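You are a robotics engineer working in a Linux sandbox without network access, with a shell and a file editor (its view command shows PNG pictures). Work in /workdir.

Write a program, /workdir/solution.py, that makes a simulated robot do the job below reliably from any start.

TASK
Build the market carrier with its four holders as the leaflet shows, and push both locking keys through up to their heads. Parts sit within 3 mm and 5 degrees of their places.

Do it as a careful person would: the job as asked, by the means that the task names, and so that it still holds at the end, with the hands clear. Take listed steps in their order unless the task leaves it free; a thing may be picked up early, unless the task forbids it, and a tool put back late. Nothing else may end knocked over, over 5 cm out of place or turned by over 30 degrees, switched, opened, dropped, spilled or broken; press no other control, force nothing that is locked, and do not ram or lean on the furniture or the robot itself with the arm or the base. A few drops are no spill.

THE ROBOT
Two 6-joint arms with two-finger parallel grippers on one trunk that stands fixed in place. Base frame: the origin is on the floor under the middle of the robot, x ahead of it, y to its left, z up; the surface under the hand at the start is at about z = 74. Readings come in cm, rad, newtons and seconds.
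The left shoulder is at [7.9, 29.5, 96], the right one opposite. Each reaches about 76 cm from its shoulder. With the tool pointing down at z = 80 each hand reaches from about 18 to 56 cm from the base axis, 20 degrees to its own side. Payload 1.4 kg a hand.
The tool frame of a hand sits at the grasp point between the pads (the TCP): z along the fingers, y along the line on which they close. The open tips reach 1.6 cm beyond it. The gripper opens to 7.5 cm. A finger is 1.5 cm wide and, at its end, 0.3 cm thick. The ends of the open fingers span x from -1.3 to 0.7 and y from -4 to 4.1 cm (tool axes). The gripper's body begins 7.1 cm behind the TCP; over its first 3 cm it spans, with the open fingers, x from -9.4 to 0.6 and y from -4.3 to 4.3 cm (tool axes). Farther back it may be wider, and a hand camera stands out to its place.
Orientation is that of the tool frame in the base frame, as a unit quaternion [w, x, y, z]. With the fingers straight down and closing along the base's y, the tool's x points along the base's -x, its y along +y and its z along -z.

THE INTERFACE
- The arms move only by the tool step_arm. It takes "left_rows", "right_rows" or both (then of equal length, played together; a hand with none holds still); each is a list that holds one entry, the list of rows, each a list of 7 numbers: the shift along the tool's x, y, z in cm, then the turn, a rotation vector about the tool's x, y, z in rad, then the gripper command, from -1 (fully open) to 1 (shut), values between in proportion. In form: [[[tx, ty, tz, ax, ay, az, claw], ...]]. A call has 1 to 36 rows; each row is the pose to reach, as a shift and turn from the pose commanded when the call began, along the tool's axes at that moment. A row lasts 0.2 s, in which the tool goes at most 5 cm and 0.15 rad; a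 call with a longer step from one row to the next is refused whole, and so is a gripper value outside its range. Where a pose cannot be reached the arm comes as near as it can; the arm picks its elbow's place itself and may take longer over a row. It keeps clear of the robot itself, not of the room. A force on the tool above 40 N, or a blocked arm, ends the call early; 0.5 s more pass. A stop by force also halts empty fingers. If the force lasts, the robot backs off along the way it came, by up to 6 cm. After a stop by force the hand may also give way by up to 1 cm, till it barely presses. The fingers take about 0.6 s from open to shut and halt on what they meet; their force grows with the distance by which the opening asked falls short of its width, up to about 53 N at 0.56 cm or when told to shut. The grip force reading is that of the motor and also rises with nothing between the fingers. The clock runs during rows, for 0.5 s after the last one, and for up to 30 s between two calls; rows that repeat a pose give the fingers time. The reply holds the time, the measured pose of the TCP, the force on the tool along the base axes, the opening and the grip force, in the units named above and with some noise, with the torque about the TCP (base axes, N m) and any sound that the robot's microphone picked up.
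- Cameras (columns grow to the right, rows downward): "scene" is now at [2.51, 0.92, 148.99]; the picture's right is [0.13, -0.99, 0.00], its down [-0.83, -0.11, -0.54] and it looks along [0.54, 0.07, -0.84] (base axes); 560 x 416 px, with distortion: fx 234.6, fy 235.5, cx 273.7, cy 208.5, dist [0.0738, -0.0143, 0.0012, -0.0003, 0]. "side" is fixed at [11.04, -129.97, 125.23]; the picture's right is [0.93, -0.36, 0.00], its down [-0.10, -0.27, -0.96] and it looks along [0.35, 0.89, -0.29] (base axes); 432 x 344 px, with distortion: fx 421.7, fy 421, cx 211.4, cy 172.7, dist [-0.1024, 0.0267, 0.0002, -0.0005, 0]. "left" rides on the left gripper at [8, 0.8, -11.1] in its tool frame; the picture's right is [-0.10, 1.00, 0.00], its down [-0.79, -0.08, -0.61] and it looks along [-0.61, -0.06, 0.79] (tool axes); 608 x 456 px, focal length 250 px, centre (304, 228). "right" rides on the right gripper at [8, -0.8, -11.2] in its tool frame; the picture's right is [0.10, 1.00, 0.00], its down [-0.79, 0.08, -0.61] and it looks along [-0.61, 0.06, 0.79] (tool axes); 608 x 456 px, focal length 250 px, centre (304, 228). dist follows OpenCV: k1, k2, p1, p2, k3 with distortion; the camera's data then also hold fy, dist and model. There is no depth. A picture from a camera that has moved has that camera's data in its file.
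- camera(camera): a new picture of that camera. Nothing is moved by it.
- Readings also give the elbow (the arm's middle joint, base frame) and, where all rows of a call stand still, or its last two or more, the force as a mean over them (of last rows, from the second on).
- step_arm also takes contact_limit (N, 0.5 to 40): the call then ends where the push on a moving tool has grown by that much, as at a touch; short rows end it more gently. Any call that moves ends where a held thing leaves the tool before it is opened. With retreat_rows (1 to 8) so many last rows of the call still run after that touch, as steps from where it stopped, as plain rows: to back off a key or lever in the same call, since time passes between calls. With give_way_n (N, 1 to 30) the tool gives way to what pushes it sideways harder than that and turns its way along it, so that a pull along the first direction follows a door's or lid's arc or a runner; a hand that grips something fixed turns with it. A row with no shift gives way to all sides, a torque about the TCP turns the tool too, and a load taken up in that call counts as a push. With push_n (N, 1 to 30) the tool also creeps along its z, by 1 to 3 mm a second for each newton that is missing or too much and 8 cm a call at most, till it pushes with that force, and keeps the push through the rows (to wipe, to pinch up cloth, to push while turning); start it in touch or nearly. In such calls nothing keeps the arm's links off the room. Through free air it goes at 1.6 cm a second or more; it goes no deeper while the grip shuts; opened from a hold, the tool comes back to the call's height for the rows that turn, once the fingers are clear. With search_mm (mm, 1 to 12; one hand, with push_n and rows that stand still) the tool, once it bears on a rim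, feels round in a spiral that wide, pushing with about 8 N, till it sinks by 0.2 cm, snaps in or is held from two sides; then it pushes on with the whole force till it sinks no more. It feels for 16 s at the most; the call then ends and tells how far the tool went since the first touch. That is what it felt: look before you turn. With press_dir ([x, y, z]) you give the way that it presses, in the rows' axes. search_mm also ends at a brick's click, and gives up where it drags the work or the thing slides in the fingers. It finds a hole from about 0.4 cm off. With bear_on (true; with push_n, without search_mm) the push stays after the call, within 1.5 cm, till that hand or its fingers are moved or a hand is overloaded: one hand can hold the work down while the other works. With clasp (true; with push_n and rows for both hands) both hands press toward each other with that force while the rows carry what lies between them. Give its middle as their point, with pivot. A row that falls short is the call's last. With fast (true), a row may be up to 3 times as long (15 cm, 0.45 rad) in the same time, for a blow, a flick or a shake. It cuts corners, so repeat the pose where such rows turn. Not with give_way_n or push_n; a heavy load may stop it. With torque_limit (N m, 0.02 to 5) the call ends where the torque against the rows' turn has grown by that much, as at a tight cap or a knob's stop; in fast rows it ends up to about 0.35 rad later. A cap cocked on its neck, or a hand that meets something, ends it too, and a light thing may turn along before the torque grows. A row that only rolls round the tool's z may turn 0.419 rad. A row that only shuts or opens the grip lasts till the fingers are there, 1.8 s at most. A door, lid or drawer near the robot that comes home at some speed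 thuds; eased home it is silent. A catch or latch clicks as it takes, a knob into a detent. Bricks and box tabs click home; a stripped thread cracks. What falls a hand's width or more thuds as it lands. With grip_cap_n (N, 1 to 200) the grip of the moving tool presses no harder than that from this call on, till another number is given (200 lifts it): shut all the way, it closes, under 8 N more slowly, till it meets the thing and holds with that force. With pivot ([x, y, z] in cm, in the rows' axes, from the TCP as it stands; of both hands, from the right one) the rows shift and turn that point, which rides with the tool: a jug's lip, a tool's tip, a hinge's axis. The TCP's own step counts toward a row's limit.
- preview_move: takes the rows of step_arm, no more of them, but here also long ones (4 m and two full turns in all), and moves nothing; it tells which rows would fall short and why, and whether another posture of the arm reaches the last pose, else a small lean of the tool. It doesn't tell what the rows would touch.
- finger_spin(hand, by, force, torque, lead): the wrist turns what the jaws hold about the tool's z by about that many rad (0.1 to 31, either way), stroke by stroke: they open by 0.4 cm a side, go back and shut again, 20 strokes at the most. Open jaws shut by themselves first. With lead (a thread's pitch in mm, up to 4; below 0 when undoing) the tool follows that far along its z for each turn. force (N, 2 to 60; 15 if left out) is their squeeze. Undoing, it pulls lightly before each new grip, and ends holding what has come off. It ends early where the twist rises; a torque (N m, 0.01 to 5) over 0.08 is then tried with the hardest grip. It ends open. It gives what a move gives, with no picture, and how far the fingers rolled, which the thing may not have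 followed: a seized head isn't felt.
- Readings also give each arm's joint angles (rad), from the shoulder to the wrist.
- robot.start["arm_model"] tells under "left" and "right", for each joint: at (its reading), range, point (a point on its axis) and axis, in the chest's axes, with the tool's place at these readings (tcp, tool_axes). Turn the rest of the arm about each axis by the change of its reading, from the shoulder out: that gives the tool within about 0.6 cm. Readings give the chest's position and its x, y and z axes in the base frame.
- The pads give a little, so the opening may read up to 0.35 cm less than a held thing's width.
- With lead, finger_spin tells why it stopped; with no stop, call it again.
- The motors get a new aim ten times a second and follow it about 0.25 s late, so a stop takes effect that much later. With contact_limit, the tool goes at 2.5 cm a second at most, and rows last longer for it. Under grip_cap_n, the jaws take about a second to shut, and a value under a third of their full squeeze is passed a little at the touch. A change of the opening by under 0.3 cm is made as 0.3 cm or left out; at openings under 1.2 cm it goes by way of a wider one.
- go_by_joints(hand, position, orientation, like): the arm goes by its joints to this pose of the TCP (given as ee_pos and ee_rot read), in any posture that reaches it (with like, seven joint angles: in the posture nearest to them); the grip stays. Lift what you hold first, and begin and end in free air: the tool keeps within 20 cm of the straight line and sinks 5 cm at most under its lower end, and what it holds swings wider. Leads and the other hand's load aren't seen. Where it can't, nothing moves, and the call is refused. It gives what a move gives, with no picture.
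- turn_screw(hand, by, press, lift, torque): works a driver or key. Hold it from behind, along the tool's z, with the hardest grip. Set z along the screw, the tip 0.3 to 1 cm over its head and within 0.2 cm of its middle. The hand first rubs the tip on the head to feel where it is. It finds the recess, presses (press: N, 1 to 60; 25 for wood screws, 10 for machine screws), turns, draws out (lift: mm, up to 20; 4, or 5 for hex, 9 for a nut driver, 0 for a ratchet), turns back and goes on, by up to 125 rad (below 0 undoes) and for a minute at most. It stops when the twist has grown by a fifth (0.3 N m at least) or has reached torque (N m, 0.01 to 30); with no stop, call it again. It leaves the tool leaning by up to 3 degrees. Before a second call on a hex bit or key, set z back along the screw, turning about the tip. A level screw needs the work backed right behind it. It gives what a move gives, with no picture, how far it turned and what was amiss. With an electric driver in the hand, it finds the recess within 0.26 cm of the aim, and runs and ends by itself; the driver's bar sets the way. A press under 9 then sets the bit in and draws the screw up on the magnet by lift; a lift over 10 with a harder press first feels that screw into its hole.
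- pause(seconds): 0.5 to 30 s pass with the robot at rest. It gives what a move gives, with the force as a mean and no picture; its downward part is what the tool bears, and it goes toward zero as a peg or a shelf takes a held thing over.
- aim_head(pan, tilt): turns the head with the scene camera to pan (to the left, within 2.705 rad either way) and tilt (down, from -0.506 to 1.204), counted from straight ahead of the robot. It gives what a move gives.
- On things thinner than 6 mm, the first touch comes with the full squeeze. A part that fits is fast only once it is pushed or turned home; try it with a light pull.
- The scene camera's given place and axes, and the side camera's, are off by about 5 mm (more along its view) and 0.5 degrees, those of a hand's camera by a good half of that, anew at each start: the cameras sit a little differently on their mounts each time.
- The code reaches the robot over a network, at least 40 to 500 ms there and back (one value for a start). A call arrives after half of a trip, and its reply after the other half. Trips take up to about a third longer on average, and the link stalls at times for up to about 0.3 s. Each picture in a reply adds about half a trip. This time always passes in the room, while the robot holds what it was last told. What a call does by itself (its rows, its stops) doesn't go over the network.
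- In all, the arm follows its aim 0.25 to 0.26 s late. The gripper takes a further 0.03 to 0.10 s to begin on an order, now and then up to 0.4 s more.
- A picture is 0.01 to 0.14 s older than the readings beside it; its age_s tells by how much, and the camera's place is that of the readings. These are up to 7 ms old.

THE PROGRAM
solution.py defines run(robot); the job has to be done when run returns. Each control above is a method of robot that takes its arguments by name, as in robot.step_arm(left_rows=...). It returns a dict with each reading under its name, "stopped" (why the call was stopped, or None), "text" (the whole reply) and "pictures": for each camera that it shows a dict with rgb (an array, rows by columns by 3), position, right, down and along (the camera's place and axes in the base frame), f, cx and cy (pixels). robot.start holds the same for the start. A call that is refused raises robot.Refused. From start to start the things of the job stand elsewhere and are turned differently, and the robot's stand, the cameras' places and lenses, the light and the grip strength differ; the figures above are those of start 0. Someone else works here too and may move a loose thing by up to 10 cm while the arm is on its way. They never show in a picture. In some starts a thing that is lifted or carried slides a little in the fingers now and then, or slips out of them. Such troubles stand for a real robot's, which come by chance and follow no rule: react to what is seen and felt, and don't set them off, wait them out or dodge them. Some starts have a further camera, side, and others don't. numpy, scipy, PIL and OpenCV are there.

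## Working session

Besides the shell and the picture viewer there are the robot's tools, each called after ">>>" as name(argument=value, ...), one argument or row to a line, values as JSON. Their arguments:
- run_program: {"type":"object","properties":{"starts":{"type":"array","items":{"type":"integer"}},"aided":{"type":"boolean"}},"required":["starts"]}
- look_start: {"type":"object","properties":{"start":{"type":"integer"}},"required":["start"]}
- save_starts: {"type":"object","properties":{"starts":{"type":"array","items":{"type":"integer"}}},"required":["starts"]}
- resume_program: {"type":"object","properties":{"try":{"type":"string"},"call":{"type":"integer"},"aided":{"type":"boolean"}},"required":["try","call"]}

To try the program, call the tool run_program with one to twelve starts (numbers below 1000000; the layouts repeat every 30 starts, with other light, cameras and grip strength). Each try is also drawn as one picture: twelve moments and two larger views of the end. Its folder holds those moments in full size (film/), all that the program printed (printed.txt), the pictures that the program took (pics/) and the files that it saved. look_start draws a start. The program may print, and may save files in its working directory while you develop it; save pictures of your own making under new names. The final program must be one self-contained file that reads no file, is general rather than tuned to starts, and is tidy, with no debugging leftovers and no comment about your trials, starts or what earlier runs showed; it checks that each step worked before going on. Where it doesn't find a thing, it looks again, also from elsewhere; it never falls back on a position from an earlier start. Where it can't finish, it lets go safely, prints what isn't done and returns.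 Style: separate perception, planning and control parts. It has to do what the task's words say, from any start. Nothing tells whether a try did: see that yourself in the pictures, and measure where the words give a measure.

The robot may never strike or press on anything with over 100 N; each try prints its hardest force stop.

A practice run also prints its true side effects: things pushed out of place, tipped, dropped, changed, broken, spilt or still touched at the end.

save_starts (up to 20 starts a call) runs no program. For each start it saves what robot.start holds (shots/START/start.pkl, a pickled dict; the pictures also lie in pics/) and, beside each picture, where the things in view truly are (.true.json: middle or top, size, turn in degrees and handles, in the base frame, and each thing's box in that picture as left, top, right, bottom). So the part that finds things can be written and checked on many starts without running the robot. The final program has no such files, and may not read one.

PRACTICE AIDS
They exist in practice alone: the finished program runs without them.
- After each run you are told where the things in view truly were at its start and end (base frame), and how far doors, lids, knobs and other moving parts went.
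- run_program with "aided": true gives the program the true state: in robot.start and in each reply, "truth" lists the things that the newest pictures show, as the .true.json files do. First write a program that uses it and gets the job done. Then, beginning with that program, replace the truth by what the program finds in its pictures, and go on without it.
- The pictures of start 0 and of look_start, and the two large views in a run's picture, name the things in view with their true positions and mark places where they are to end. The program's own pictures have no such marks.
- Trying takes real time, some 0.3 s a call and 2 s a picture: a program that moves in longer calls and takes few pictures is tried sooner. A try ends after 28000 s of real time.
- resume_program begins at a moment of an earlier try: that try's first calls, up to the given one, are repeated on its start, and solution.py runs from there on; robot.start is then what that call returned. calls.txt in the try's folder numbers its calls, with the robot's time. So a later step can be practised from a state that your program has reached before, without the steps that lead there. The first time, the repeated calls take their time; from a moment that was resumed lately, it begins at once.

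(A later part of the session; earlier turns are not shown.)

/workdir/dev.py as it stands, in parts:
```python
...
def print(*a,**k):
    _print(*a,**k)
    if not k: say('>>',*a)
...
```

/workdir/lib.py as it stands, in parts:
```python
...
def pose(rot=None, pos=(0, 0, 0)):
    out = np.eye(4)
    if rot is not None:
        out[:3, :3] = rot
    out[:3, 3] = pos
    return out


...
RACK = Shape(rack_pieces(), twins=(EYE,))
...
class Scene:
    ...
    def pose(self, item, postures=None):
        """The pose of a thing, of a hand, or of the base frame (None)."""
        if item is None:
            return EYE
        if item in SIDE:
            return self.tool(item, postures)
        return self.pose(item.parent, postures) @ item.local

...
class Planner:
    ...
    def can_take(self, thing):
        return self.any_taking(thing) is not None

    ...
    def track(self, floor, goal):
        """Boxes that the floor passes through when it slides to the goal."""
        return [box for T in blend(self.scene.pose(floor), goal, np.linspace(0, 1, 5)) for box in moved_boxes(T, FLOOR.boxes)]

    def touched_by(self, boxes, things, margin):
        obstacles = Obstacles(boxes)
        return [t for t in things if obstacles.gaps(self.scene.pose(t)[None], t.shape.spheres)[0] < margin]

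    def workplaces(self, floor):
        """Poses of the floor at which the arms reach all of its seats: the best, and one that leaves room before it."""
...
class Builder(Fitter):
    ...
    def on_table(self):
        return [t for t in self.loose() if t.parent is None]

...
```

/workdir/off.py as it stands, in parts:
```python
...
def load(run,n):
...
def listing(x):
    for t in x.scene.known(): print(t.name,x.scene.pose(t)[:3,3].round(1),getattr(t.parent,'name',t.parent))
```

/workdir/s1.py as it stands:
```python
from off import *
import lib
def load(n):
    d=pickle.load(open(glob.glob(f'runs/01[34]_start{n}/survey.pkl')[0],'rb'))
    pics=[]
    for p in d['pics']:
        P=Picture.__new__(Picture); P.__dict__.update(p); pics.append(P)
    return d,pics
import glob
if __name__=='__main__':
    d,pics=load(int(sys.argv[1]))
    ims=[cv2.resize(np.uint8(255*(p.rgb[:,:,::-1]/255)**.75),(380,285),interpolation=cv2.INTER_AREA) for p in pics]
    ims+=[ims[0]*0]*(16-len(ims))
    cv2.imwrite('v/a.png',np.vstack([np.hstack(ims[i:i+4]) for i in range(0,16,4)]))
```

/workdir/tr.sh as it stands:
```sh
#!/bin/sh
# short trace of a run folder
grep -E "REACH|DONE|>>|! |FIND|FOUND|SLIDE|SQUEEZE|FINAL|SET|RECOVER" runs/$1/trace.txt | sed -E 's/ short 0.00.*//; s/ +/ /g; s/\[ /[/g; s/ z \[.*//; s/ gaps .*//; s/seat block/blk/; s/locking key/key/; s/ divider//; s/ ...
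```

View /workdir/v.jpg

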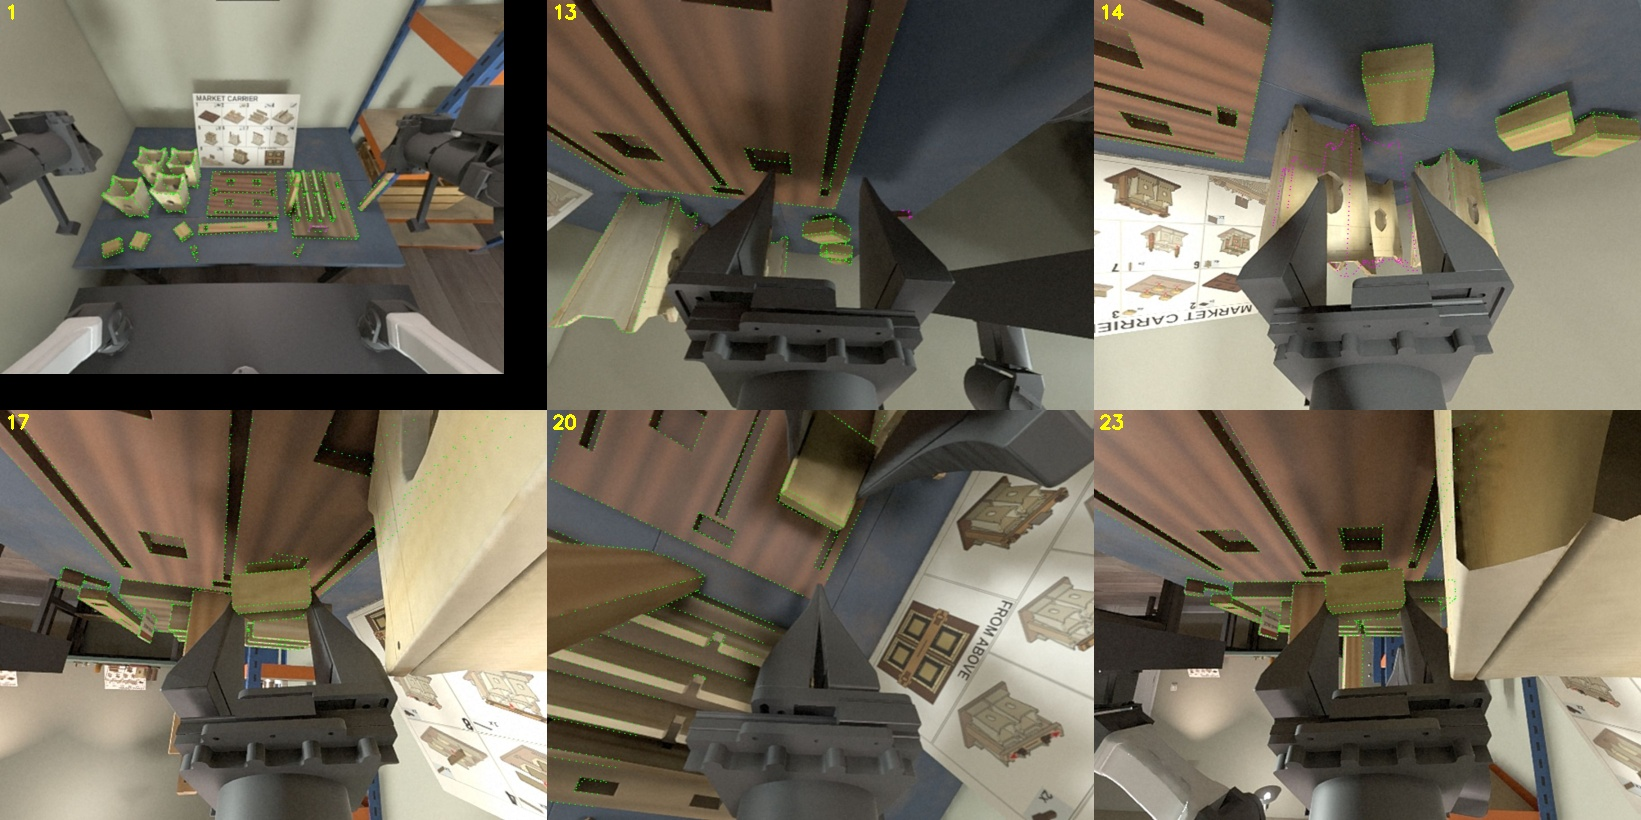

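```bash
cd /workdir && sed -n '/SLIDE/,/REACH #66/p' runs/024_start9/trace.txt | cut -c1-130; sed -n '56,64p' runs/024_start9/calls.txt | cut -c1-140; echo; sed -n '/REACH #198/,/REACH #236/p' runs/024_start9/trace.txt | cut -c1-130 | tail -16; for s in 023_start12 024_start9 024_start14 024_start20 024_start26; do echo $s $(grep -c '^    o[0-9]' runs/$s/trace.txt) $(grep -o ' ![a-z]*\**' runs/$s/trace.txt | sort | uniq -c | tr '\n' ' ' | tr -s ' '); done
```

```text
SLIDE [45.  6. 74.]
REACH #56 t145 carrier floor [43.2  2.6 76.5] left c0.28 w4.3 [-5.6  8.7  2. ] z [ 0.  -0.5 -0.9]
    o7l 388/413 fl 388/413 #59
    o8l MISS fl MISS !flo #61
FIND #61 carrier floor [51.6  8.  74. ]
    o9s 92/108 fl 92/108 #62
    o10l 555/597 fl 555/597 #64
  FOUND [45.2  5.9 74. ] up1.0
>> Mishap: the carrier floor was not where it had been
RECOVER #64
    o11s 150/165 fl 150/165 #66
REACH #66 t168 seat block [32.8 44.8 77. ] left c1.59 w4.4 [0.  0.  2.4] z [ 0.5 -0.1 -0.9]
56 145.1 s camera
57 151.0 s step_arm
58 155.3 s step_arm
59 155.5 s camera
60 157.9 s step_arm
61 158.1 s camera
62 158.6 s camera
63 163.1 s step_arm
64 163.2 s camera

    o68l 52/65 fl 191/215 #218 [-0.6 -0.8 47.8|-0.6 -0.4 -0.1]  
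    o69l 52/64 fl 186/211 #220 [-0.6 -0.3 47.3|-0.5 -0.4 -0.1]  
    o70r 105/135 fl 264/311 #221 [2.1 -2.2 46.5|-3.3 -1.9 0.1]  
   try 1
    o71l 56/68 fl 143/153 #223 [1.4 -1.2 15.5|-9.0 -2.7 -0.6]  
    o72r 106/118 fl 195/237 #224 [3.9 -2.7 16.7|-11.3 -3.3 -0.8]  
    start #225 [3.9 -4.3 19.0|-11.9 -3.3 -0.8]  
    o73l 27/34 fl 83/91 #227 [-2.1 0.0 -2.0|0.3 -0.8 -0.0]  
    o74r 61/76 fl 173/207 #228 [-0.7 -0.6 -0.4|0.3 -0.1 0.1]  
    worked True #228 [-0.7 -0.6 -0.4|0.3 -0.1 0.1]  F[-6. -1.  6.]
    o75l 43/56 fl 136/177 #232 [-0.5 -5.3 0.2|2.5 0.1 -0.0]  
    o76r 87/111 fl 174/210 #233 [-0.7 -5.1 -0.0|2.6 0.1 -0.0]  
>> Mishap: the long divider has not stayed in its seat
RECOVER #233
    o77s 25/33 fl 102/116 #236
REACH #236 t480 long divider [55.3  7.9 79.5] left c1.51 w0.8 [1.6 0.  3.7] z [-0.  -0.5 -0.9]
023_start12 328 3 !hol
024_start9 287 36 !blo 1 !flo
024_start14 309
024_start20 99 1 ! 1 !div 1 !hol
024_start26 280
```

```bash
cd /workdir && ./tr.sh 024_start0 120 | head -8; echo; sed -n '/long divider/,$p' runs/024_start20/trace.txt | cut -c1-120 | tail -22; for s in 14 26; do ./tr.sh 024_start$s 100 | grep -v "ok1$" ; done
```

```text
#44 handle bar [41.6 -5. 76.2] right c1.16 w3.4 [0. 0. 1.3] SET [32.5 -43.3 74. ] up1
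>> Mishap: the blk's seat is out of reach
RECOVER #65
>> Mishap: the blk's seat is out of reach
RECOVER #67
>> Mishap: the blk's seat is out of reach
RECOVER #68

    o86r 21/30 fl 326/409 #286 [-28.9 -23.3 55.3|0.8 2.7 -13.1]  
    o87r 22/24 fl 268/356 #288 [11.5 -8.5 55.2|-0.7 -3.0 -1.4]  
    o88r 21/23 fl 264/353 #290 [11.6 -8.5 55.3|-0.8 -3.1 -1.4]  
    o89l 126/162 fl 166/209 #291 [7.2 -9.6 54.5|-1.9 -1.6 -1.8]  
   try 1
    o90r 19/26 fl 234/298 #293 [4.3 -6.0 16.1|-12.0 3.1 0.5]  
    o91l 125/156 fl 119/161 #294 [3.8 -6.2 15.8|-12.3 3.4 0.6]  
    o92r 17/26 fl 226/301 #300 [-2.0 -0.8 20.1|-11.8 3.3 0.5]  
    o93l 123/158 fl 104/147 #301 [-2.1 -0.8 20.2|-12.0 3.2 0.6]  
    start #304 [-4.2 -3.0 19.5|-12.2 3.7 0.1]  
    o94r 19/24 fl 193/257 #306 [17.3 -2.9 11.6|-0.8 -1.2 0.8]  
    o95l 124/157 fl 87/116 #307 [18.0 -3.0 14.4|-0.9 -2.9 0.8]  
    worked False #307 [18.0 -3.0 14.4|-0.9 -2.9 0.8]  F[-8. -2.  7.]
    start #307 [18.0 -3.0 14.4|-0.9 -2.9 0.8]  
    o96r 18/22 fl 171/248 #310 [6.5 -0.6 1.5|0.7 -0.3 -0.2]  
    o97l 82/111 fl 65/84 #311 [6.7 -0.8 4.4|0.7 -2.0 -0.3]  
    worked False #311 [6.7 -0.8 4.4|0.7 -2.0 -0.3]  F[ 1. -0.  9.]
    start #311 [6.7 -0.8 4.4|0.7 -2.0 -0.3]  
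    o98r 21/26 fl 189/256 #314 [14.5 -0.1 3.7|0.1 -1.3 0.3]  
    o99l 80/113 fl 65/88 #315 [15.6 -0.1 6.0|0.2 -3.0 0.2]  
    worked False #315 [15.6 -0.1 6.0|0.2 -3.0 0.2]  F[-4. -2.  9.]
>> calls 316 t 684.0

#36 handle bar [40.6 -4.3 76.2] right c1.23 w3.4 [0. 0. 1.3] SET [44.9 -49.5 74. ] up1
#58 key [33.4 -10.5 76.8] left c0.83 w1.9 [-1. 0. 2.2] SET [33.9 44.8 74. ] up1
SLIDE [45. -1.8 74. ]
#80 carrier floor [48.3 2.6 76.6] right c0.32 w4.3 [5.6 8.7 2. ]
#208 holder [51.1 14.4 87.6] left c0.49 w0.7 [-4.2 0. 13.2] SET [35. 19.5 74. ] up1
#232 blk [65.9 16.7 76.5] left c5.04 w5.3 [0. 0. 2.1] SET [34. 32.9 74. ] up1
#551 holder [74.4 37. 87.4] left c5.40 w0.7 [-4.2 -1.8 13.2] SET [48.3 29.5 74. ] up1
#714 key [35. 44.1 76.6] left c1.36 w1.9 [-1. 0. 2.2] ok97.1]
SQUEEZE short 2.55
#754 key [47.3 7.5 98. ] left c0.67 w3.4 [-0.3 0. 2.2] ok0.04
#769 key [32.7 -29.7 76.8] right c0.90 w1.9 [-1. 0. 2.1] SET [31.5 -49.4 74. ] up1
#791 key [31.4 -50. 76. ] right c1.80 w1.6 [-1.4 0. 1.4] ok97.1]
SQUEEZE short 2.54
#823 key [45.1 -11.6 97.8] right c0.64 w3.4 [-0.3 0. 2. ] ok0.03
#838 stall card [39.6 -31.8 78.9] right c1.52 w0.2 [0. 0. 2.8] ok4
FINAL [] upr[-0.0 -0.0 0.0|0.1 0.2 0.0] upr[0.0 -0.0 -0.0|-0.0 0.2 -0.1] bar[-0.1 -0.5 0.4|-0.4 -0.1
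>> calls 918 t 1813.5


#120 blk [33.4 30.4 76.9] left c4.81 w4.4 [0. 0. 2.1] SET [24.5 32.4 74. ] up1
#173 holder [36.8 49.3 87.8] left c0.46 w0.7 [0. -3.5 13.2] SET [50. 48.6 74. ] up1
#260 long [43.2 -22.9 79.2] right c0.68 w0.8 [1.6 0. 3.7] ok2
#617 key [23.6 -11.3 76.6] left c1.33 w1.9 [-1. 0. 2.2] ok97.1]
SQUEEZE short 2.43
#648 key [46.3 12.3 98. ] left c0.64 w3.4 [-0.3 0. 2.2] ok0.02
#665 key [24.7 2.3 75.9] right c1.76 w1.6 [-1. 0. 1.4] ok97.1]
SQUEEZE short 2.57
#696 key [44.7 -7. 97.8] right c0.64 w3.4 [-0.3 0. 2. ] ok0.06
FINAL [] upr[0.0 -0.0 -0.0|0.1 0.1 0.0] upr[0.0 0.0 0.0|-0.1 0.2 -0.0] bar[-0.5 -1.0 0.3|-0.3 0.1 -0
>> calls 773 t 1372.0
```

```bash
cd /workdir && cat > t1.py <<'E'
from off import *
L=pickle.load(open('runs/024_start20/log.pkl','rb'))
for l in L[-7:]: print(l[0],l[1],l[2],l[3],l[5],l[6])
E
python3 t1.py; grep -n "REACH" runs/024_start20/trace.txt | tail -1;  grep -A8 "REACH" runs/024_start20/trace.txt | tail -7 | cut -c1-130; ls runs/024_start20/s0* | tail -1; cat > t2.py <<'E'
from off import *
x=load('024_start0',65); pl=x.planner; listing(x); print(x.stock.table)
for goal in pl.workplaces(x.floor):
    w=pl.touched_by(pl.track(x.floor,goal),x.on_table()+[x.stock.rack],1.5); print(goal[:3,3],[(t.name,x.scene.pose(t)[:2,3].round(),pl.can_take(t) if t.shape is not RACK else 0) for t in w])
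E
python3 t2.py | grep -v "divider\|block\|holder"
```

```text
302 right [ 0.41  0.87  1.19  0.7   1.25 -0.98] [ 0.42  0.93  1.16  0.69  1.23 -0.99] [ 7.7  3.1 -1.9] 0.67
303 right [ 0.41  0.87  1.19  0.67  1.26 -1.01] [ 0.42  0.93  1.16  0.69  1.24 -0.99] [ 6.4  2.7 -1.7] 0.67
304 right [ 0.41  0.87  1.19  0.67  1.26 -1.01] [ 0.42  0.93  1.16  0.68  1.24 -1.  ] [ 4.1  1.4 -2.6] 0.67
305 right [ 0.37  1.28  0.68  1.07  1.1  -1.01] [ 0.39  1.27  0.56  1.09  1.07 -0.99] [-7.8 -2.2  6.9] 0.67
309 right [ 0.39  1.31  0.65  1.08  1.15 -0.99] [ 0.39  1.29  0.54  1.12  1.1  -0.98] [ 1.1 -0.1  9.3] 0.67
313 right [ 0.41  1.33  0.57  1.11  1.18 -1.01] [ 0.41  1.35  0.43  1.18  1.12 -0.98] [-4.  -1.8  9.2] 0.67
316 right [ 0.41  1.34  0.42  1.18  1.12 -0.98] [ 0.42   nan   nan   nan  1.12 -0.97] [-2.2 -2.1  0.8] 0.67
137:REACH #268 t583 long divider [ 45.1 -23.   79.3] right c1.78 w0.8 [-9.   0.   3.7] z [ 0.5 -0.  -0.9]
    o84r 40/46 fl 153/180 #274
    at [3.6 -1.4 2.6|1.7 1.6 -0.6]
    o85r 21/31 fl 137/161 #284
    held [-0.1 0.0 -0.0|-0.7 -0.2 -0.2] gap 0.67
  INSERT [ 0.  -9.4  1. ] z [ 0.   0.5 -0.9]
    o86r 21/30 fl 326/409 #286 [-28.9 -23.3 55.3|0.8 2.7 -13.1]  
    o87r 22/24 fl 268/356 #288 [11.5 -8.5 55.2|-0.7 -3.0 -1.4]  
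runs/024_start20/s0268.pkl
carrier floor [58.6 -2.8 74. ] None
rack [ 53.6 -38.5  74. ] None
stall card [ 39.8 -30.3  75.4] rack
upright [ 70.7 -43.3  74. ] None
upright [49.7 10.1 76.5] None
handle bar [ 32.5 -43.3  74. ] None
locking key [35.   3.8 74. ] None
locking key [ 36.1 -15.4  74. ] None
[64.81 -3.57]
[51.31 -1.69 73.99] [('upright', array([50., 10.]), False)]
```

```bash
cd /workdir && cat src/d2_finder.py src/d3_stock.py; sed -n '1,/REACH/p' runs/024_start0/trace.txt | cut -c1-100
```

```text
# ======================================================================================
# Perception: finding parts whose places aren't known
# ======================================================================================

class Outlook:
    """A picture made ready for a search: how deep it sees, and where it shows nothing but table."""

    CELL, FAR = 4, 160.0

    def __init__(self, scene, picture):
        self.picture, self.pose = picture, picture.pose
        self.screens = [s for group in scene.screens(picture).values() for s in group]
        grid = np.stack(np.meshgrid(*[np.arange(self.CELL / 2, n + self.CELL / 2, self.CELL) for n in picture.size]), -1)
        self.ends = apply(self.pose, picture.rays(grid) * self.FAR)
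        self.depth = np.full(grid.shape[:2], self.FAR)
        self.cover(scene.robot_screens(picture))
        robot = cv2.dilate(np.uint8(self.depth < self.FAR), np.ones((3, 3)))
        robot = np.kron(robot, np.ones((self.CELL, self.CELL)))[:picture.size[1], :picture.size[0]] > 0
        self.bareness = cv2.distanceTransform(np.uint8((picture.warmth < 0.045) & ~robot), cv2.DIST_L2, 3)
        self.cover(scene.furniture + [(t.shape, scene.pose(t, picture.postures), 0.1) for t in scene.known()])

    def cover(self, screens):
        for solid, T, margin in screens:
            back = inverse(T)
            entry = solid.entry(apply(back, self.pose[:3, 3]), apply(back, self.ends), margin)
            self.depth = np.minimum(self.depth, entry.reshape(self.depth.shape) * self.FAR)

    def locate(self, points):
        """Pixels and depths of points in the base frame, and whether the picture has them in sight."""
        back = np.float32(inverse(self.pose))
        local = (np.float32(points).reshape(-1, 3) @ back[:3, :3].T + back[:3, 3]).reshape(points.shape)
        pixels = self.picture.project(local)
        framed = self.picture.within(pixels) & (local[..., 2] > 3)
        rows, columns = self.picture.cells(pixels)
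        return pixels, local[..., 2], framed, framed & (local[..., 2] < self.depth[rows // self.CELL, columns // self.CELL])


@functools.cache
def template(shape):
    """Some edge points of a shape, directions to see it from, and which points show from each."""
    chosen = spread_out(shape.edges, int(30 + 6 * shape.radius))
    sides = unit(np.random.default_rng(0).normal(size=(2000, 3)))
    sides = sides[spread_out(sides, 120)]
    shown = np.array([np.isinf(shape.entry(shape.middle + 60 * side, shape.edges[chosen])) for side in sides])
    return shape.edges[chosen], shape.directions[chosen], sides, shown


class Finder:
    """Searches some pictures for parts: by colour first, then by edges, then by a close fit."""

    STEP = 0.6

    def __init__(self, scene, pictures, bounds):
        self.scene = scene
        self.outlooks = [Outlook(scene, picture) for picture in pictures]
        self.grid = np.stack(np.meshgrid(*[np.arange(a, b, self.STEP) for a, b in bounds], [0.0], indexing="ij"), -1)[:, :, 0]
        self.layers = {}

    def admit(self, thing):
        """A thing that has just been found hides what is behind it."""
        screens = [(thing.shape, self.scene.pose(thing), -0.01)]
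        for outlook in self.outlooks:
            outlook.cover(screens)
            outlook.screens += screens
        self.layers = {}

    def layer(self, height):
        """For the grid at about this height: the share of pictures that show unexplained wood; -inf where none can be."""
        index = round(height / self.STEP)
        if index not in self.layers:
            points = self.grid + UP * index * self.STEP
            framed, against, shown, support = np.zeros((4, *self.grid.shape[:2]))
            for outlook in self.outlooks:
                pixels, deep, inside, in_sight = outlook.locate(points)
                cells = outlook.picture.cells(pixels)
                framed += inside
                against += inside & (outlook.bareness[cells] > 1 + 0.7 * outlook.picture.focal[0] / np.maximum(deep, 3))
                shown += in_sight
                explained = outlook.depth[cells[0] // outlook.CELL, cells[1] // outlook.CELL] < outlook.FAR
                support += in_sight * np.clip((outlook.picture.warmth[cells] - 0.04) / 0.1, 0, 1) * (1 - 0.55 * explained)
            possible = against <= framed // 6
            for thing in self.scene.known():
                local = apply(inverse(self.scene.pose(thing)), points[possible])
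                possible[possible] = ((local < thing.shape.low + 0.5) | (local > thing.shape.high - 0.5)).any(1)
            self.layers[index] = np.where(possible, support / (shown + 0.5), -np.inf)
        return self.layers[index]

    def candidates(self, shape, rest, level):
        """Poses of the resting shape that the pictures' colours allow."""
        middle = apply(rest, shape.middle)
        rest = shift(-middle[0], -middle[1], level) @ rest
        reach = np.linalg.norm(apply(rest, shape.corners)[:, :2], axis=1).max()
        sweep = np.pi if len(shape.twins) > 1 and abs(rest[2, 2]) > 0.99 else 2 * np.pi
        border, (rows, columns) = int(reach / self.STEP) + 2, self.grid.shape[:2]
        layers = [np.pad(self.layer(z), border, constant_values=-np.inf) for z in apply(rest, shape.inner)[:, 2]]
        poses, merits = [], []
        for T in turn(2, np.linspace(0, sweep, int(sweep * reach / 0.8) + 1, endpoint=False)) @ rest:
            offsets = np.round(apply(T, shape.inner)[:, :2] / self.STEP).astype(int) + border
            merit = sum(layer[i:i + rows, j:j + columns] for layer, (i, j) in zip(layers, offsets)) / len(layers)
            poses.append(turn(2, np.zeros((merit > 0.3).sum()), self.grid[merit > 0.3]) @ T)
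            merits.append(merit[merit > 0.3])
        return np.vstack(poses)[np.argsort(-np.concatenate(merits))[:8000]]

    def likeness(self, shape, poses, every):
        points, directions, sides, shown = template(shape)
        out = np.zeros(len(poses))
        for i in range(0, len(poses), 2000):
            T = poses[i:i + 2000]
            here, beyond = apply(T, points[::every]), apply(T, (points + 0.1 * directions)[::every])
            for outlook in self.outlooks:
                pixels, deep, _, in_sight = outlook.locate(here)
                tangents = outlook.locate(beyond)[0] - pixels
                side = (apply(inverse(T), outlook.pose[:3, 3]) - shape.middle) @ sides.T
                near = outlook.picture.nearness(pixels, tangents, 2.0)
                out[i:i + 2000] += ((near - 0.35) * in_sight * shown[side.argmax(1), ::every]).sum(1)
        return out

    def fit(self, shape, T, spreads):
        """The close fit of the shape near T, with these spreads along the base's axes: (pose, fit)."""
        sights = [s for o in self.outlooks for s in [Sight(o.picture, o.pose, shape, T, o.screens)] if len(s) >= 6]
        if not sights:
            return T, None
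        rows = adjoint(inverse(T) @ shift(*apply(T, shape.middle))) * spreads
        fit = Fit(sights, rows @ rows.T, self.scene.rng)
        return T @ from_vector(fit.motion), fit

    def overlaps(self, shape, T):
        return any(t.shape.distance(apply(inverse(self.scene.pose(t)) @ T, shape.inner)).min() < -0.15
                   for t in self.scene.known())

    def find(self, shape, rests, level=TABLE_TOP):
        """Yields poses at which the pictures show the shape, the clearest first; admit each before the next."""
        poses = np.vstack([self.candidates(shape, rest, level) for rest in rests])
        poses = poses[np.argsort(-self.likeness(shape, poses, 3))[:1200]]
        while len(poses):
            merit = self.likeness(shape, poses, 1)
            ranked, found = poses[np.argsort(-merit)[:(merit > 0).sum()]], []
            for _ in range(6):
                if len(ranked):
                    T, fit = self.fit(shape, ranked[0], np.array([0.35, 0.35, 0.08, 0.01, 0.01, 0.5 / shape.radius]))
                    if fit and fit.count >= 30 and fit.share > 0.55 and fit.bare < 0.15 and not self.overlaps(shape, T):
                        found.append((fit.hits - 0.5 * fit.count, T))
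                    ranked = ranked[mismatch(shape, ranked, ranked[0]) > 1.3]
            if not found:
                return
            T = max(found, key=lambda item: item[0])[1]
            yield T
            poses = poses[np.linalg.norm(apply(poses, shape.middle) - apply(T, shape.middle), axis=1) > 1.5]


def mismatch(shape, poses, T):
    """How far the shape's corners at the pose(s) lie from those at T or at its twin."""
    corners = cuboid(*np.c_[shape.low, shape.high])
    return np.min([np.linalg.norm(apply(poses, corners) - apply(T @ twin, corners), axis=-1).max(-1)
                   for twin in shape.twins], 0)
# ======================================================================================
# Perception: taking stock of the kit
# ======================================================================================

LOOSE_KIT = [("holder", HOLDER, 4), ("upright", UPRIGHT, 2), ("handle bar", BAR, 1),
             ("seat block", BLOCK, 4), ("locking key", KEY, 2)]
NAMES = {LONG: "long divider", CROSS: "cross divider", CARD: "stall card", RACK: "rack", FLOOR: "carrier floor",
         **{shape: name for name, shape, _ in LOOSE_KIT}}


class Stock:
    """The kit's parts in the scene, and the table and the leaflet as far as they are known."""

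    def __init__(self, scene):
        self.scene = scene
        self.floor, self.rack = (scene.add(NAMES[shape], shape) for shape in (FLOOR, RACK))
        self.racked = [scene.add(NAMES[shape], shape) for shape, _ in RACK_LOAD]
        for name, shape, count in LOOSE_KIT:
            for _ in range(count):
                scene.add(name, shape)
        self.table = self.leaflet = None

    def missing(self, shape=None):
        return [t for t in self.scene.things if not t.known and shape in (None, t.shape)]

    def finder(self, pictures):
        middle = self.table if self.table is not None else self.scene.pose(self.floor)[:2, 3] + (8, -1)
        return Finder(self.scene, pictures, np.c_[middle - TABLE_HALF, middle + TABLE_HALF])

    def find_floor(self, picture):
        for T in Finder(self.scene, [picture], ((15, 90), (-45, 45))).find(FLOOR, FLOOR.rests):
            self.scene.put(self.floor, None, FLOOR.at_rest(T, TABLE_TOP), lying(1.0, 0.03))
            self.scene.observe(picture)
            break
        return self.floor.known

    def find_furniture(self, pictures):
        """The table lies about the floor, and the leaflet stands behind it."""
        finder, (x, y) = self.finder(pictures), self.scene.pose(self.floor)[:2, 3]
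        self.table = finder.fit(TABLE, shift(x + 8, y - 1, TABLE_TOP), np.array([2, 2, 0.1, 0.002, 0.002, 0.005]))[0][:2, 3]
        self.leaflet = finder.fit(LEAFLET, shift(x + 16.5, y, TABLE_TOP), np.array([2, 5, 0.3, 0.005, 0.02, 0.12]))[0]
        self.scene.furniture = [(LEAFLET, self.leaflet, 0.3)]

    def find_rack(self, finder):
        for T in finder.find(FULL_RACK, FULL_RACK.rests):
            T = RACK.at_rest(T, TABLE_TOP)
            self.scene.put(self.rack, None, T, lying(0.3, 0.02))
            for thing, (_, place) in zip(self.racked, RACK_LOAD):
                self.scene.put(thing, self.rack, T @ place, IN_RACK, T @ place)
            for thing in (self.rack, *self.racked):
                finder.admit(thing)
            break

    def find_loose(self, finder, shape, rests, level=TABLE_TOP):
        wanted = self.missing(shape)
        for thing, T in zip(wanted, finder.find(shape, rests, level) if wanted else ()):
            self.scene.put(thing, None, shape.at_rest(T, level), lying(0.3, 0.3 / shape.radius))
            finder.admit(thing)

    def take(self, pictures):
        """Find what is missing, the large parts first: they bring the pictures into line for the small ones."""
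        for shapes in ((RACK, HOLDER, UPRIGHT, BAR), (HOLDER, UPRIGHT, BAR, BLOCK, KEY)):
            finder = self.finder(pictures)
            for shape in shapes:
                if shape is not RACK:
                    self.find_loose(finder, shape, shape.rests[:1])
                elif not self.rack.known:
                    self.find_rack(finder)
            self.scene.review(pictures)

    def search(self, pictures):
        """Find what is missing, however it lies, on the table or on the carrier's floor."""
        finder = self.finder(pictures)
        if not self.rack.known:
            self.find_rack(finder)
        for level, shape in itertools.product((TABLE_TOP, TABLE_TOP + FLOOR_TOP), NAMES):
            if shape not in (RACK, FLOOR) and (self.rack.known or shape not in dict(RACK_LOAD)):
                self.find_loose(finder, shape, shape.rests, level)
    o1s  fl 126/140 #38
    o2l  fl 96/147 #40
    o3l  fl 47/64 #42
    o4l  fl - #44
REACH #44 t138 handle bar [41.6 -5.  76.2] right c1.16 w3.4 [0.  0.  1.3] z [-0. -0. -1.]
```

```bash
cd /workdir && cat src/d0_vision.py; ls *.py | tr '\n' ' '; cat p1.py | head -40
```

```text
# ======================================================================================
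# Perception: pictures and the fit of a shape's edges to them
# ======================================================================================

class Picture:
    """One picture, its lens, and how both arms stood: {hand: (angles, drive, gap)}."""

    BINS = 8

    def __init__(self, camera, data, postures):
        self.camera, self.postures = camera, postures
        self.rgb = np.asarray(data["rgb"])
        self.size = self.rgb.shape[1::-1]
        self.focal = float(data["f"]), float(data.get("fy", data["f"]))
        self.centre = float(data["cx"]) - 0.5, float(data["cy"]) - 0.5
        self.lens = [float(k) for k in data.get("dist", [0] * 5)]
        left, _, right = np.linalg.svd(np.c_[data["right"], data["down"], data["along"]])
        self.pose = self.given = pose(left @ right, data["position"])

    def project(self, points):
        """Pixels of points in the camera's frame."""
        scale = 1 / np.maximum(points[..., 2], 0.5)
        x, y = points[..., 0] * scale, points[..., 1] * scale
        if any(self.lens):
            k1, k2, p1, p2, _ = self.lens
            r2 = np.minimum(x * x + y * y, 3.0)
            gain = 1 + k1 * r2 + k2 * r2 * r2 + 2 * p1 * y + 2 * p2 * x
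            x, y = x * gain + p2 * r2, y * gain + p1 * r2
        return np.stack([x * self.focal[0] + self.centre[0], y * self.focal[1] + self.centre[1]], -1)

    def rays(self, pixels):
        """Points at depth 1 that show at these pixels."""
        matrix = np.array([[self.focal[0], 0, self.centre[0]], [0, self.focal[1], self.centre[1]], [0, 0, 1]])
        flat = cv2.undistortPoints(np.asarray(pixels, float).reshape(-1, 1, 2), matrix, np.array(self.lens))[:, 0]
        return np.c_[flat, np.ones(len(flat))]

    def within(self, pixels, border=4):
        x, y = pixels[..., 0], pixels[..., 1]
        return (x >= border) & (y >= border) & (x < self.size[0] - border) & (y < self.size[1] - border)

    def cells(self, pixels):
        """Rows and columns nearest to the pixels."""
        return tuple(np.clip((pixels[..., k] + 0.5).astype(np.int32), 0, self.size[k] - 1) for k in (1, 0))

    def colour(self):
        return self.rgb.astype(np.float32)

    def warmth(self):
        """Above about 0.1 on wood, and below about 0.04 on the table; glare counts as wood."""
        soft = cv2.GaussianBlur(self.colour, (0, 0), 1.0)
        warmth = (soft[..., 0] - soft[..., 2]) / (soft[..., 0] + soft[..., 2] + 10)
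        return np.where(soft[..., 0] > 200, np.maximum(warmth, 0.1), warmth)

    def edge_distances(self):
        """For each direction of an edge's normal, every pixel's distance from such an edge."""
        level = np.log(cv2.GaussianBlur(self.colour, (0, 0), 0.9) + 14)
        gx, gy = (cv2.Sobel(level, cv2.CV_32F, *axes, scale=0.125) for axes in ((1, 0), (0, 1)))
        xx, xy, yy = (gx * gx).sum(2), (gx * gy).sum(2), (gy * gy).sum(2)
        strength, angle = np.sqrt(xx + yy), 0.5 * np.arctan2(2 * xy, xx - yy)
        columns, rows = np.meshgrid(*map(np.arange, self.size))
        ridge = strength > 0.055
        for way in (-1, 1):
            ridge &= strength >= cv2.remap(strength, np.float32(columns + way * np.cos(angle)),
                                           np.float32(rows + way * np.sin(angle)), cv2.INTER_LINEAR)
        maps = [cv2.distanceTransform(np.uint8(~ridge | (np.abs(wrap(angle - k * np.pi / self.BINS, np.pi)) > 0.36)),
                                      cv2.DIST_L2, 3) for k in range(self.BINS)]
        return np.uint8(np.minimum(np.array(maps) * 8, 255))

    def nearness(self, pixels, tangents, blur):
        """From 0 to 1: how near each pixel is to an edge that runs along its tangent."""
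        bins = np.round(np.arctan2(tangents[..., 0], -tangents[..., 1]) * self.BINS / np.pi).astype(int) % self.BINS
        table = np.exp(-0.5 * (np.arange(256) / 8 / blur) ** 2)
        return table[self.edge_distances[(bins, *self.cells(pixels))]]

    def edge_offsets(self, pixels, normals, reach):
        """How far along its normal from each pixel an edge lies, and how clear (0 to 1) that is."""
        steps = np.arange(-reach - 1.5, reach + 1.6, 0.5)
        line = pixels[:, None] + steps[:, None] * normals[:, None]
        tangents = normals[:, None, ::-1] * (1, -1)
        profile = np.mean([cv2.remap(self.colour, np.float32(line + side * tangents), None, cv2.INTER_CUBIC,
                                     borderMode=cv2.BORDER_REPLICATE) for side in (-1.5, -0.5, 0.5, 1.5)], 0)
        slope = np.linalg.norm(profile[:, 2:] - profile[:, :-2], axis=2)
        contrast = (slope / (profile[:, 1:-1].mean(2) + 15))[:, 1:-1]
        before, here, after, steps = slope[:, :-2], slope[:, 1:-1], slope[:, 2:], steps[2:-2]
        merit = ((here > before) & (here >= after)) * np.minimum(contrast, 0.25) * np.exp(-1.4 * (steps / reach) ** 2)
        best = np.arange(len(pixels)), merit.argmax(1)
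        bend = np.minimum(before[best] - 2 * here[best] + after[best], -1e-6)
        offsets = steps[best[1]] + np.clip(0.25 * (before[best] - after[best]) / bend, -0.5, 0.5)
        return offsets, (merit[best] > 0) * np.clip((contrast[best] - 0.045) / 0.08, 0, 1)


def hidden(eye, points, screens):
    """Which points the screens, each (solid, pose, margin), hide from the eye."""
    out = np.zeros(len(points), bool)
    for solid, T, margin in screens:
        if out.all():
            break
        back = inverse(T)
        out[~out] = np.isfinite(solid.entry(apply(back, eye), apply(back, points[~out]), margin))
    return out


class Sight:
    """The edge points of a shape at pose T that a picture from a camera at pose C should show."""

    SPACING = 5.0

    def __init__(self, picture, C, shape, T, screens):
        self.picture, self.relative = picture, inverse(C) @ T
        self.points, self.directions = shape.edges, shape.directions
        pixels, tangents = self.traced(EYE)
        deep = apply(self.relative, self.points)[:, 2]
        chosen = np.flatnonzero(picture.within(pixels) & (deep > 2)
                                & (np.linalg.norm(tangents, axis=1) > 0.25 * picture.focal[0] / np.maximum(deep, 3)))
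        if len(chosen):
            chosen = chosen[~hidden(C[:3, 3], apply(T, self.points[chosen]), screens + [(shape, T, -0.01)])]
        lean = np.round(np.arctan2(tangents[chosen, 1], tangents[chosen, 0]) * 4 / np.pi) % 4
        cells = np.floor(pixels[chosen] / self.SPACING) @ (4, 4000) + lean
        chosen = chosen[np.unique(cells, return_index=True)[1]]
        self.points, self.directions = self.points[chosen], self.directions[chosen]
        self.inner = shape.inner[~hidden(C[:3, 3], apply(T, shape.inner), screens)] if len(chosen) else shape.inner[:0]

    def __len__(self):
        return len(self.points)

    def traced(self, motion, every=1):
        """Pixels and their tangents after one motion of the shape, or each of many."""
        T = self.relative @ motion
        points = self.points[::every]
        pixels = self.picture.project(apply(T, points))
        return pixels, (self.picture.project(apply(T, points + 0.1 * self.directions[::every])) - pixels) * 10

    def scales(self):
        """Pixels to a centimetre at each point."""
        return self.picture.focal[0] / np.maximum(apply(self.relative, self.points)[:, 2], 2)

    def flow(self, motion):
        """How the pixels (n, 2, 6) move with a small further motion of the shape."""
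        nudged = self.picture.project(apply(self.relative @ motion @ from_vector(1e-4 * np.eye(7, 6)), self.points))
        return np.moveaxis(nudged[:6] - nudged[6], 0, -1) * 1e4

    def likeness(self, motions, blur, every):
        pixels, tangents = self.traced(motions, every)
        return ((self.picture.nearness(pixels, tangents, blur) - 0.3) * self.picture.within(pixels)).sum(1)

    def measure(self, motion, reach):
        """Rows, offsets and weights of the equations that tie a further motion to the picture's edges."""
        pixels, tangents = self.traced(motion)
        normals = unit(tangents[:, ::-1] * (1, -1))
        offsets, weights = self.picture.edge_offsets(pixels, normals, reach)
        return np.einsum("ni,nij->nj", normals, self.flow(motion)), offsets, weights * self.picture.within(pixels)

    def bare(self, motion):
        """For the points inside the shape: whether the picture shows the table there instead."""
        points = apply(self.relative @ motion, self.inner)
        pixels = self.picture.project(points[points[:, 2] > 3])
        return self.picture.warmth[self.picture.cells(pixels[self.picture.within(pixels)])] < 0.04


class Fit:
    """The motion of a shape, likely under the covariance, that best lays its edges on those in the sights."""

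    PIXEL_NOISE, SHAPE_NOISE = 0.7, 0.05

    def __init__(self, sights, covariance, rng):
        self.sights, self.prior = sights, np.linalg.inv(covariance)
        self.count = sum(map(len, sights))
        fits = [self.refined(start) for start in self.starts(np.linalg.cholesky(covariance), rng)]
        _, self.motion, self.information, self.hits = max(fits, key=lambda fit: fit[0])
        self.surprise = self.motion @ self.prior @ self.motion
        self.share = self.hits / self.count
        bare = np.concatenate([s.bare(from_vector(self.motion)) for s in sights])
        self.bare = bare.sum() / (len(bare) + 2)

    def starts(self, root, rng):
        """A few motions worth refining, from a random search that narrows down."""
        flow = np.vstack([s.flow(EYE).reshape(-1, 6) for s in self.sights]) @ root
        _, spreads, modes = np.linalg.svd(flow / np.sqrt(self.count), full_matrices=False)
        if spreads[0] < 0.9:
            return [np.zeros(6)]
        every, basis, free = self.count // 90 + 1, modes @ root.T, spreads > 0.4

        def best(draws, blur, count):
            merit = sum(s.likeness(from_vector(draws @ basis), blur, every) for s in self.sights)
            ranked = draws[np.argsort((draws ** 2).sum(1) * 0.4 - merit)[:300]]
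            kept = []
            while len(ranked) and len(kept) < count:
                kept.append(ranked[0])
                ranked = ranked[np.linalg.norm((ranked - ranked[0]) * spreads, axis=1) > 1.3 * blur]
            return np.array(kept)

        count = int(np.clip(8 * np.prod(np.maximum(1, 0.9 * spreads)), 60, 9000))
        draws = np.vstack([np.zeros(6), 1.25 * free * rng.normal(size=(count, 6))])
        draws = best(draws, 3.5 if count > 2000 else 2.2, 3 + count // 600)
        for step, blur in ((2.5, 2.2), (1.3, 1.5), (0.7, 1.2))[0 if count > 500 else 1:]:
            moves = free * np.minimum(0.6, step / (spreads + 1e-9)) * rng.normal(size=(len(draws), 50, 6))
            draws = best(np.vstack([draws, (draws[:, None] + moves).reshape(-1, 6)]), blur, max(2, len(draws) // 2))
        return draws[:3] @ basis

    def refined(self, motion):
        variances = self.PIXEL_NOISE ** 2 + np.concatenate([self.SHAPE_NOISE * s.scales() for s in self.sights]) ** 2
        for reach in (3.0, 2.0, 1.5):
            T = from_vector(motion)
            rows, offsets, clear = map(np.concatenate, zip(*[s.measure(T, reach) for s in self.sights]))
            step = np.zeros(6)
            for width in (0.45 * reach, 0.35 * reach, 0.3 * reach):
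                misses = offsets - rows @ step
                weighted = rows.T * clear / (1 + (misses / width) ** 2) / variances
                information = weighted @ rows
                step = np.linalg.solve(information + self.prior, weighted @ offsets - self.prior @ motion)
            motion = to_vector(T @ from_vector(step))
        hits = clear @ np.exp(-0.5 * ((offsets - rows @ step) / 0.7) ** 2)
        return hits - 0.4 * motion @ self.prior @ motion, motion, information, hits
b1.py b2.py b3.py b4.py cal0.py cat.py chk.py ctl0.py d1.py d2.py d3.py d4.py dev.py dfit.py dims.py e.py ed.py ed1.py ed2.py ed3.py ed4.py ed5.py ed6.py ed7.py edit.py exp_base.py fake.py fl1.py fl2.py gr.py grmodel.py k1.py kfit.py kfit2.py kin.py l1.py l2.py lib.py m1.py m2.py m3.py m4.py main0.py mont.py off.py p1.py p2.py p3.py p4.py p5.py p6.py p7.py plot.py room.py rs.py s1.py s2.py s3.py sol_survey.py solution.py sv.py t.py t1.py t2.py t3.py tools.py up.py # planning-only check on a surveyed scene
from s2 import *
import os
def scene_of(n):
    f=f'v/scene{n}.pkl'
    if not os.path.exists(f):
        sc,st,pics,d=replay(n)
        pickle.dump(dict(seats=d['seats'],poses=[sc.pose(t) for t in sc.things],table=st.table,leaflet=st.leaflet),open(f,'wb'))
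    d=pickle.load(open(f,'rb'))
    sc=Scene(d['seats'],{h:(PARKED,np.zeros(6),0) for h in SIDE}); st=Stock(sc)
    for t,T in zip(sc.things,d['poses']): sc.put(t,None,T,lying(.1,.01))
    st.table,st.leaflet=d['table'],d['leaflet']
    pl=Planner(sc,None); pl.room=surroundings(st.table)+[(st.leaflet@T,h) for T,h in LEAFLET.boxes]; pl.unexplored=[]
    return sc,st,pl
def gdesc(h,T):
    t=T@h.grasp; return '%s c%.2f w%.1f at%s z%s'%(h.hand[0],h.cost,h.width,apply(h.grasp,PAD_MIDDLE).round(1),t[:3,2].round(1))
if __name__=='__main__':
  for n in sys.argv[1:]:
    sc,st,pl=scene_of(int(n)); F=sc.pose(st.floor); print(n,desc(F))
    for step in leaflet_steps(np.sign(F[0,1])):
        for seat in step:
            t0=time.time(); T=F@seat.place; things=[t for t in sc.known(seat.shape) if t.parent is not st.floor]
            give={h:pl.giving(h,things[0],seat,T) for h in SIDE}
            holds=[h for t in things for h in [pl.direct(t,seat,T,give)] if h]
            if holds: h=min(holds,key=lambda h:h.cost); txt=gdesc(h,T); th=h.thing
            else:
                th=things[0]
                try: h,spot=pl.by_way_of_table(th,give); txt='VIA '+desc(spot)+gdesc(h,spot)
                except Trouble as e: txt=str(e)
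            print('  %-13s %s give %s direct %d %s %.1fs'%(th.name,seat.place[:2,3].round(),[int((g<9).sum()) for g in give.values()],len(holds),txt,time.time()-t0))
            sc.put(th,st.floor,T,SEATED)
```

```bash
cd /workdir && ls runs/024_start0/pics | grep png | tr '\n' ' '; cat runs/024_start0/pics/010_left.json | head -c 600; echo; grep camera runs/024_start0/calls.txt | head -22 | cut -c1-30 | tr '\n' ';'; cat s2.py | head -30; ls runs/024_start3/pics/*.png | wc -l; du -sh runs; df -h /workdir | tail -1
```

```text
000_left.png 000_right.png 000_scene.png 000_side.png 007_scene.png 010_left.png 013_left.png 016_left.png 020_left.png 022_left.png 025_left.png 028_left.png 033_right.png 036_right.png 039_right.png 041_right.png 044_right.png 047_right.png 049_right.png 052_scene.png 054_left.png 057_left.png 060_left.png 064_right.png 066_right.png 072_right.png 076_right.png 078_right.png 085_right.png 088_scene.png 089_scene.png 090_scene.png 091_scene.png 092_scene.png 093_scene.png {"position": [51.42, 16.17, 111.89], "right": [0.4842, -0.4929, 0.7229], "down": [-0.8742, -0.2369, 0.424], "along": [-0.0377, -0.8372, -0.5456], "f": 249.8, "cx": 304.0, "cy": 228.0, "age_s": 0.116}
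6 13.4 s camera;8 20.0 s camera;10 26.7 s camera;12 33.5 s camera;15 42.9 s camera;17 46.1 s camera;19 48.4 s camera;21 56.5 s camera;24 67.4 s camera;26 73.8 s camera;28 81.3 s camera;30 84.0 s camera;32 92.4 s camera;34 98.9 s camera;36 102.0 s camera;38 123.7 s camera;40 127.8 s camera;42 131.6 s camera;44 138.5 s camera;47 150.9 s camera;49 153.6 s camera;54 160.9 s camera;from s1 import *
KN={'carrier floor':FLOOR,'long divider':LONG,'cross divider':CROSS,'carrier upright':UPRIGHT,'locking key':KEY,'handle bar':BAR,'stall card':CARD,'seat block':BLOCK,'market holder':HOLDER}
def report(sc,truth,short=True):
    out=[]
    for t in sc.things:
        if not t.known: out.append(f'{t.name}:MISSING'); continue
        T=sc.pose(t); m=apply(T,t.shape.middle)
        c=[(np.linalg.norm(m-x['centre']),x) for x in truth if KN.get(x['name']) is t.shape]
        d,x=min(c,key=lambda a:a[0]) if c else (99,None)
        if d<3: out.append('%s %.2f/%.1f(%d)'%(t.name.split()[-1][:4],np.linalg.norm((m-x['centre'])[:2]),np.degrees(wrap(heading(T)-np.radians(x['yaw']),2*np.pi/len(t.shape.twins))),t.seen))
        else: out.append('%s @%.0f,%.0f(%d)'%(t.name.split()[-1][:4],m[0],m[1],t.seen))
    print('  '.join(out))
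def replay(n):
    d,pics=load(n)
    sc=Scene(d['seats'],pics[0].postures); st=Stock(sc)
    for p in pics: p.pose=p.given
    t0=time.time(); st.find_floor(pics[0]); t1=time.time()
    for p in pics[1:]: sc.moved(p.postures); sc.observe(p)
    t2=time.time()
    sc.review(pics)
    t3=time.time()
    st.find_furniture(pics); t4=time.time()
    st.take(pics); t5=time.time()
    print(n,'times',np.diff([t0,t1,t2,t3,t4,t5]).round(1),'table',(st.table-sc.pose(st.floor)[:2,3]).round(1),'leaflet',desc(inverse(shift(*sc.pose(st.floor)[:3,3]))@st.leaflet))
    report(sc,d['truth'])
    return sc,st,pics,d
if __name__=='__main__':
    for n in sys.argv[1:]: replay(int(n))
426
1.8G	runs
/dev/vda        252G  3.3G   78G   4% /
```

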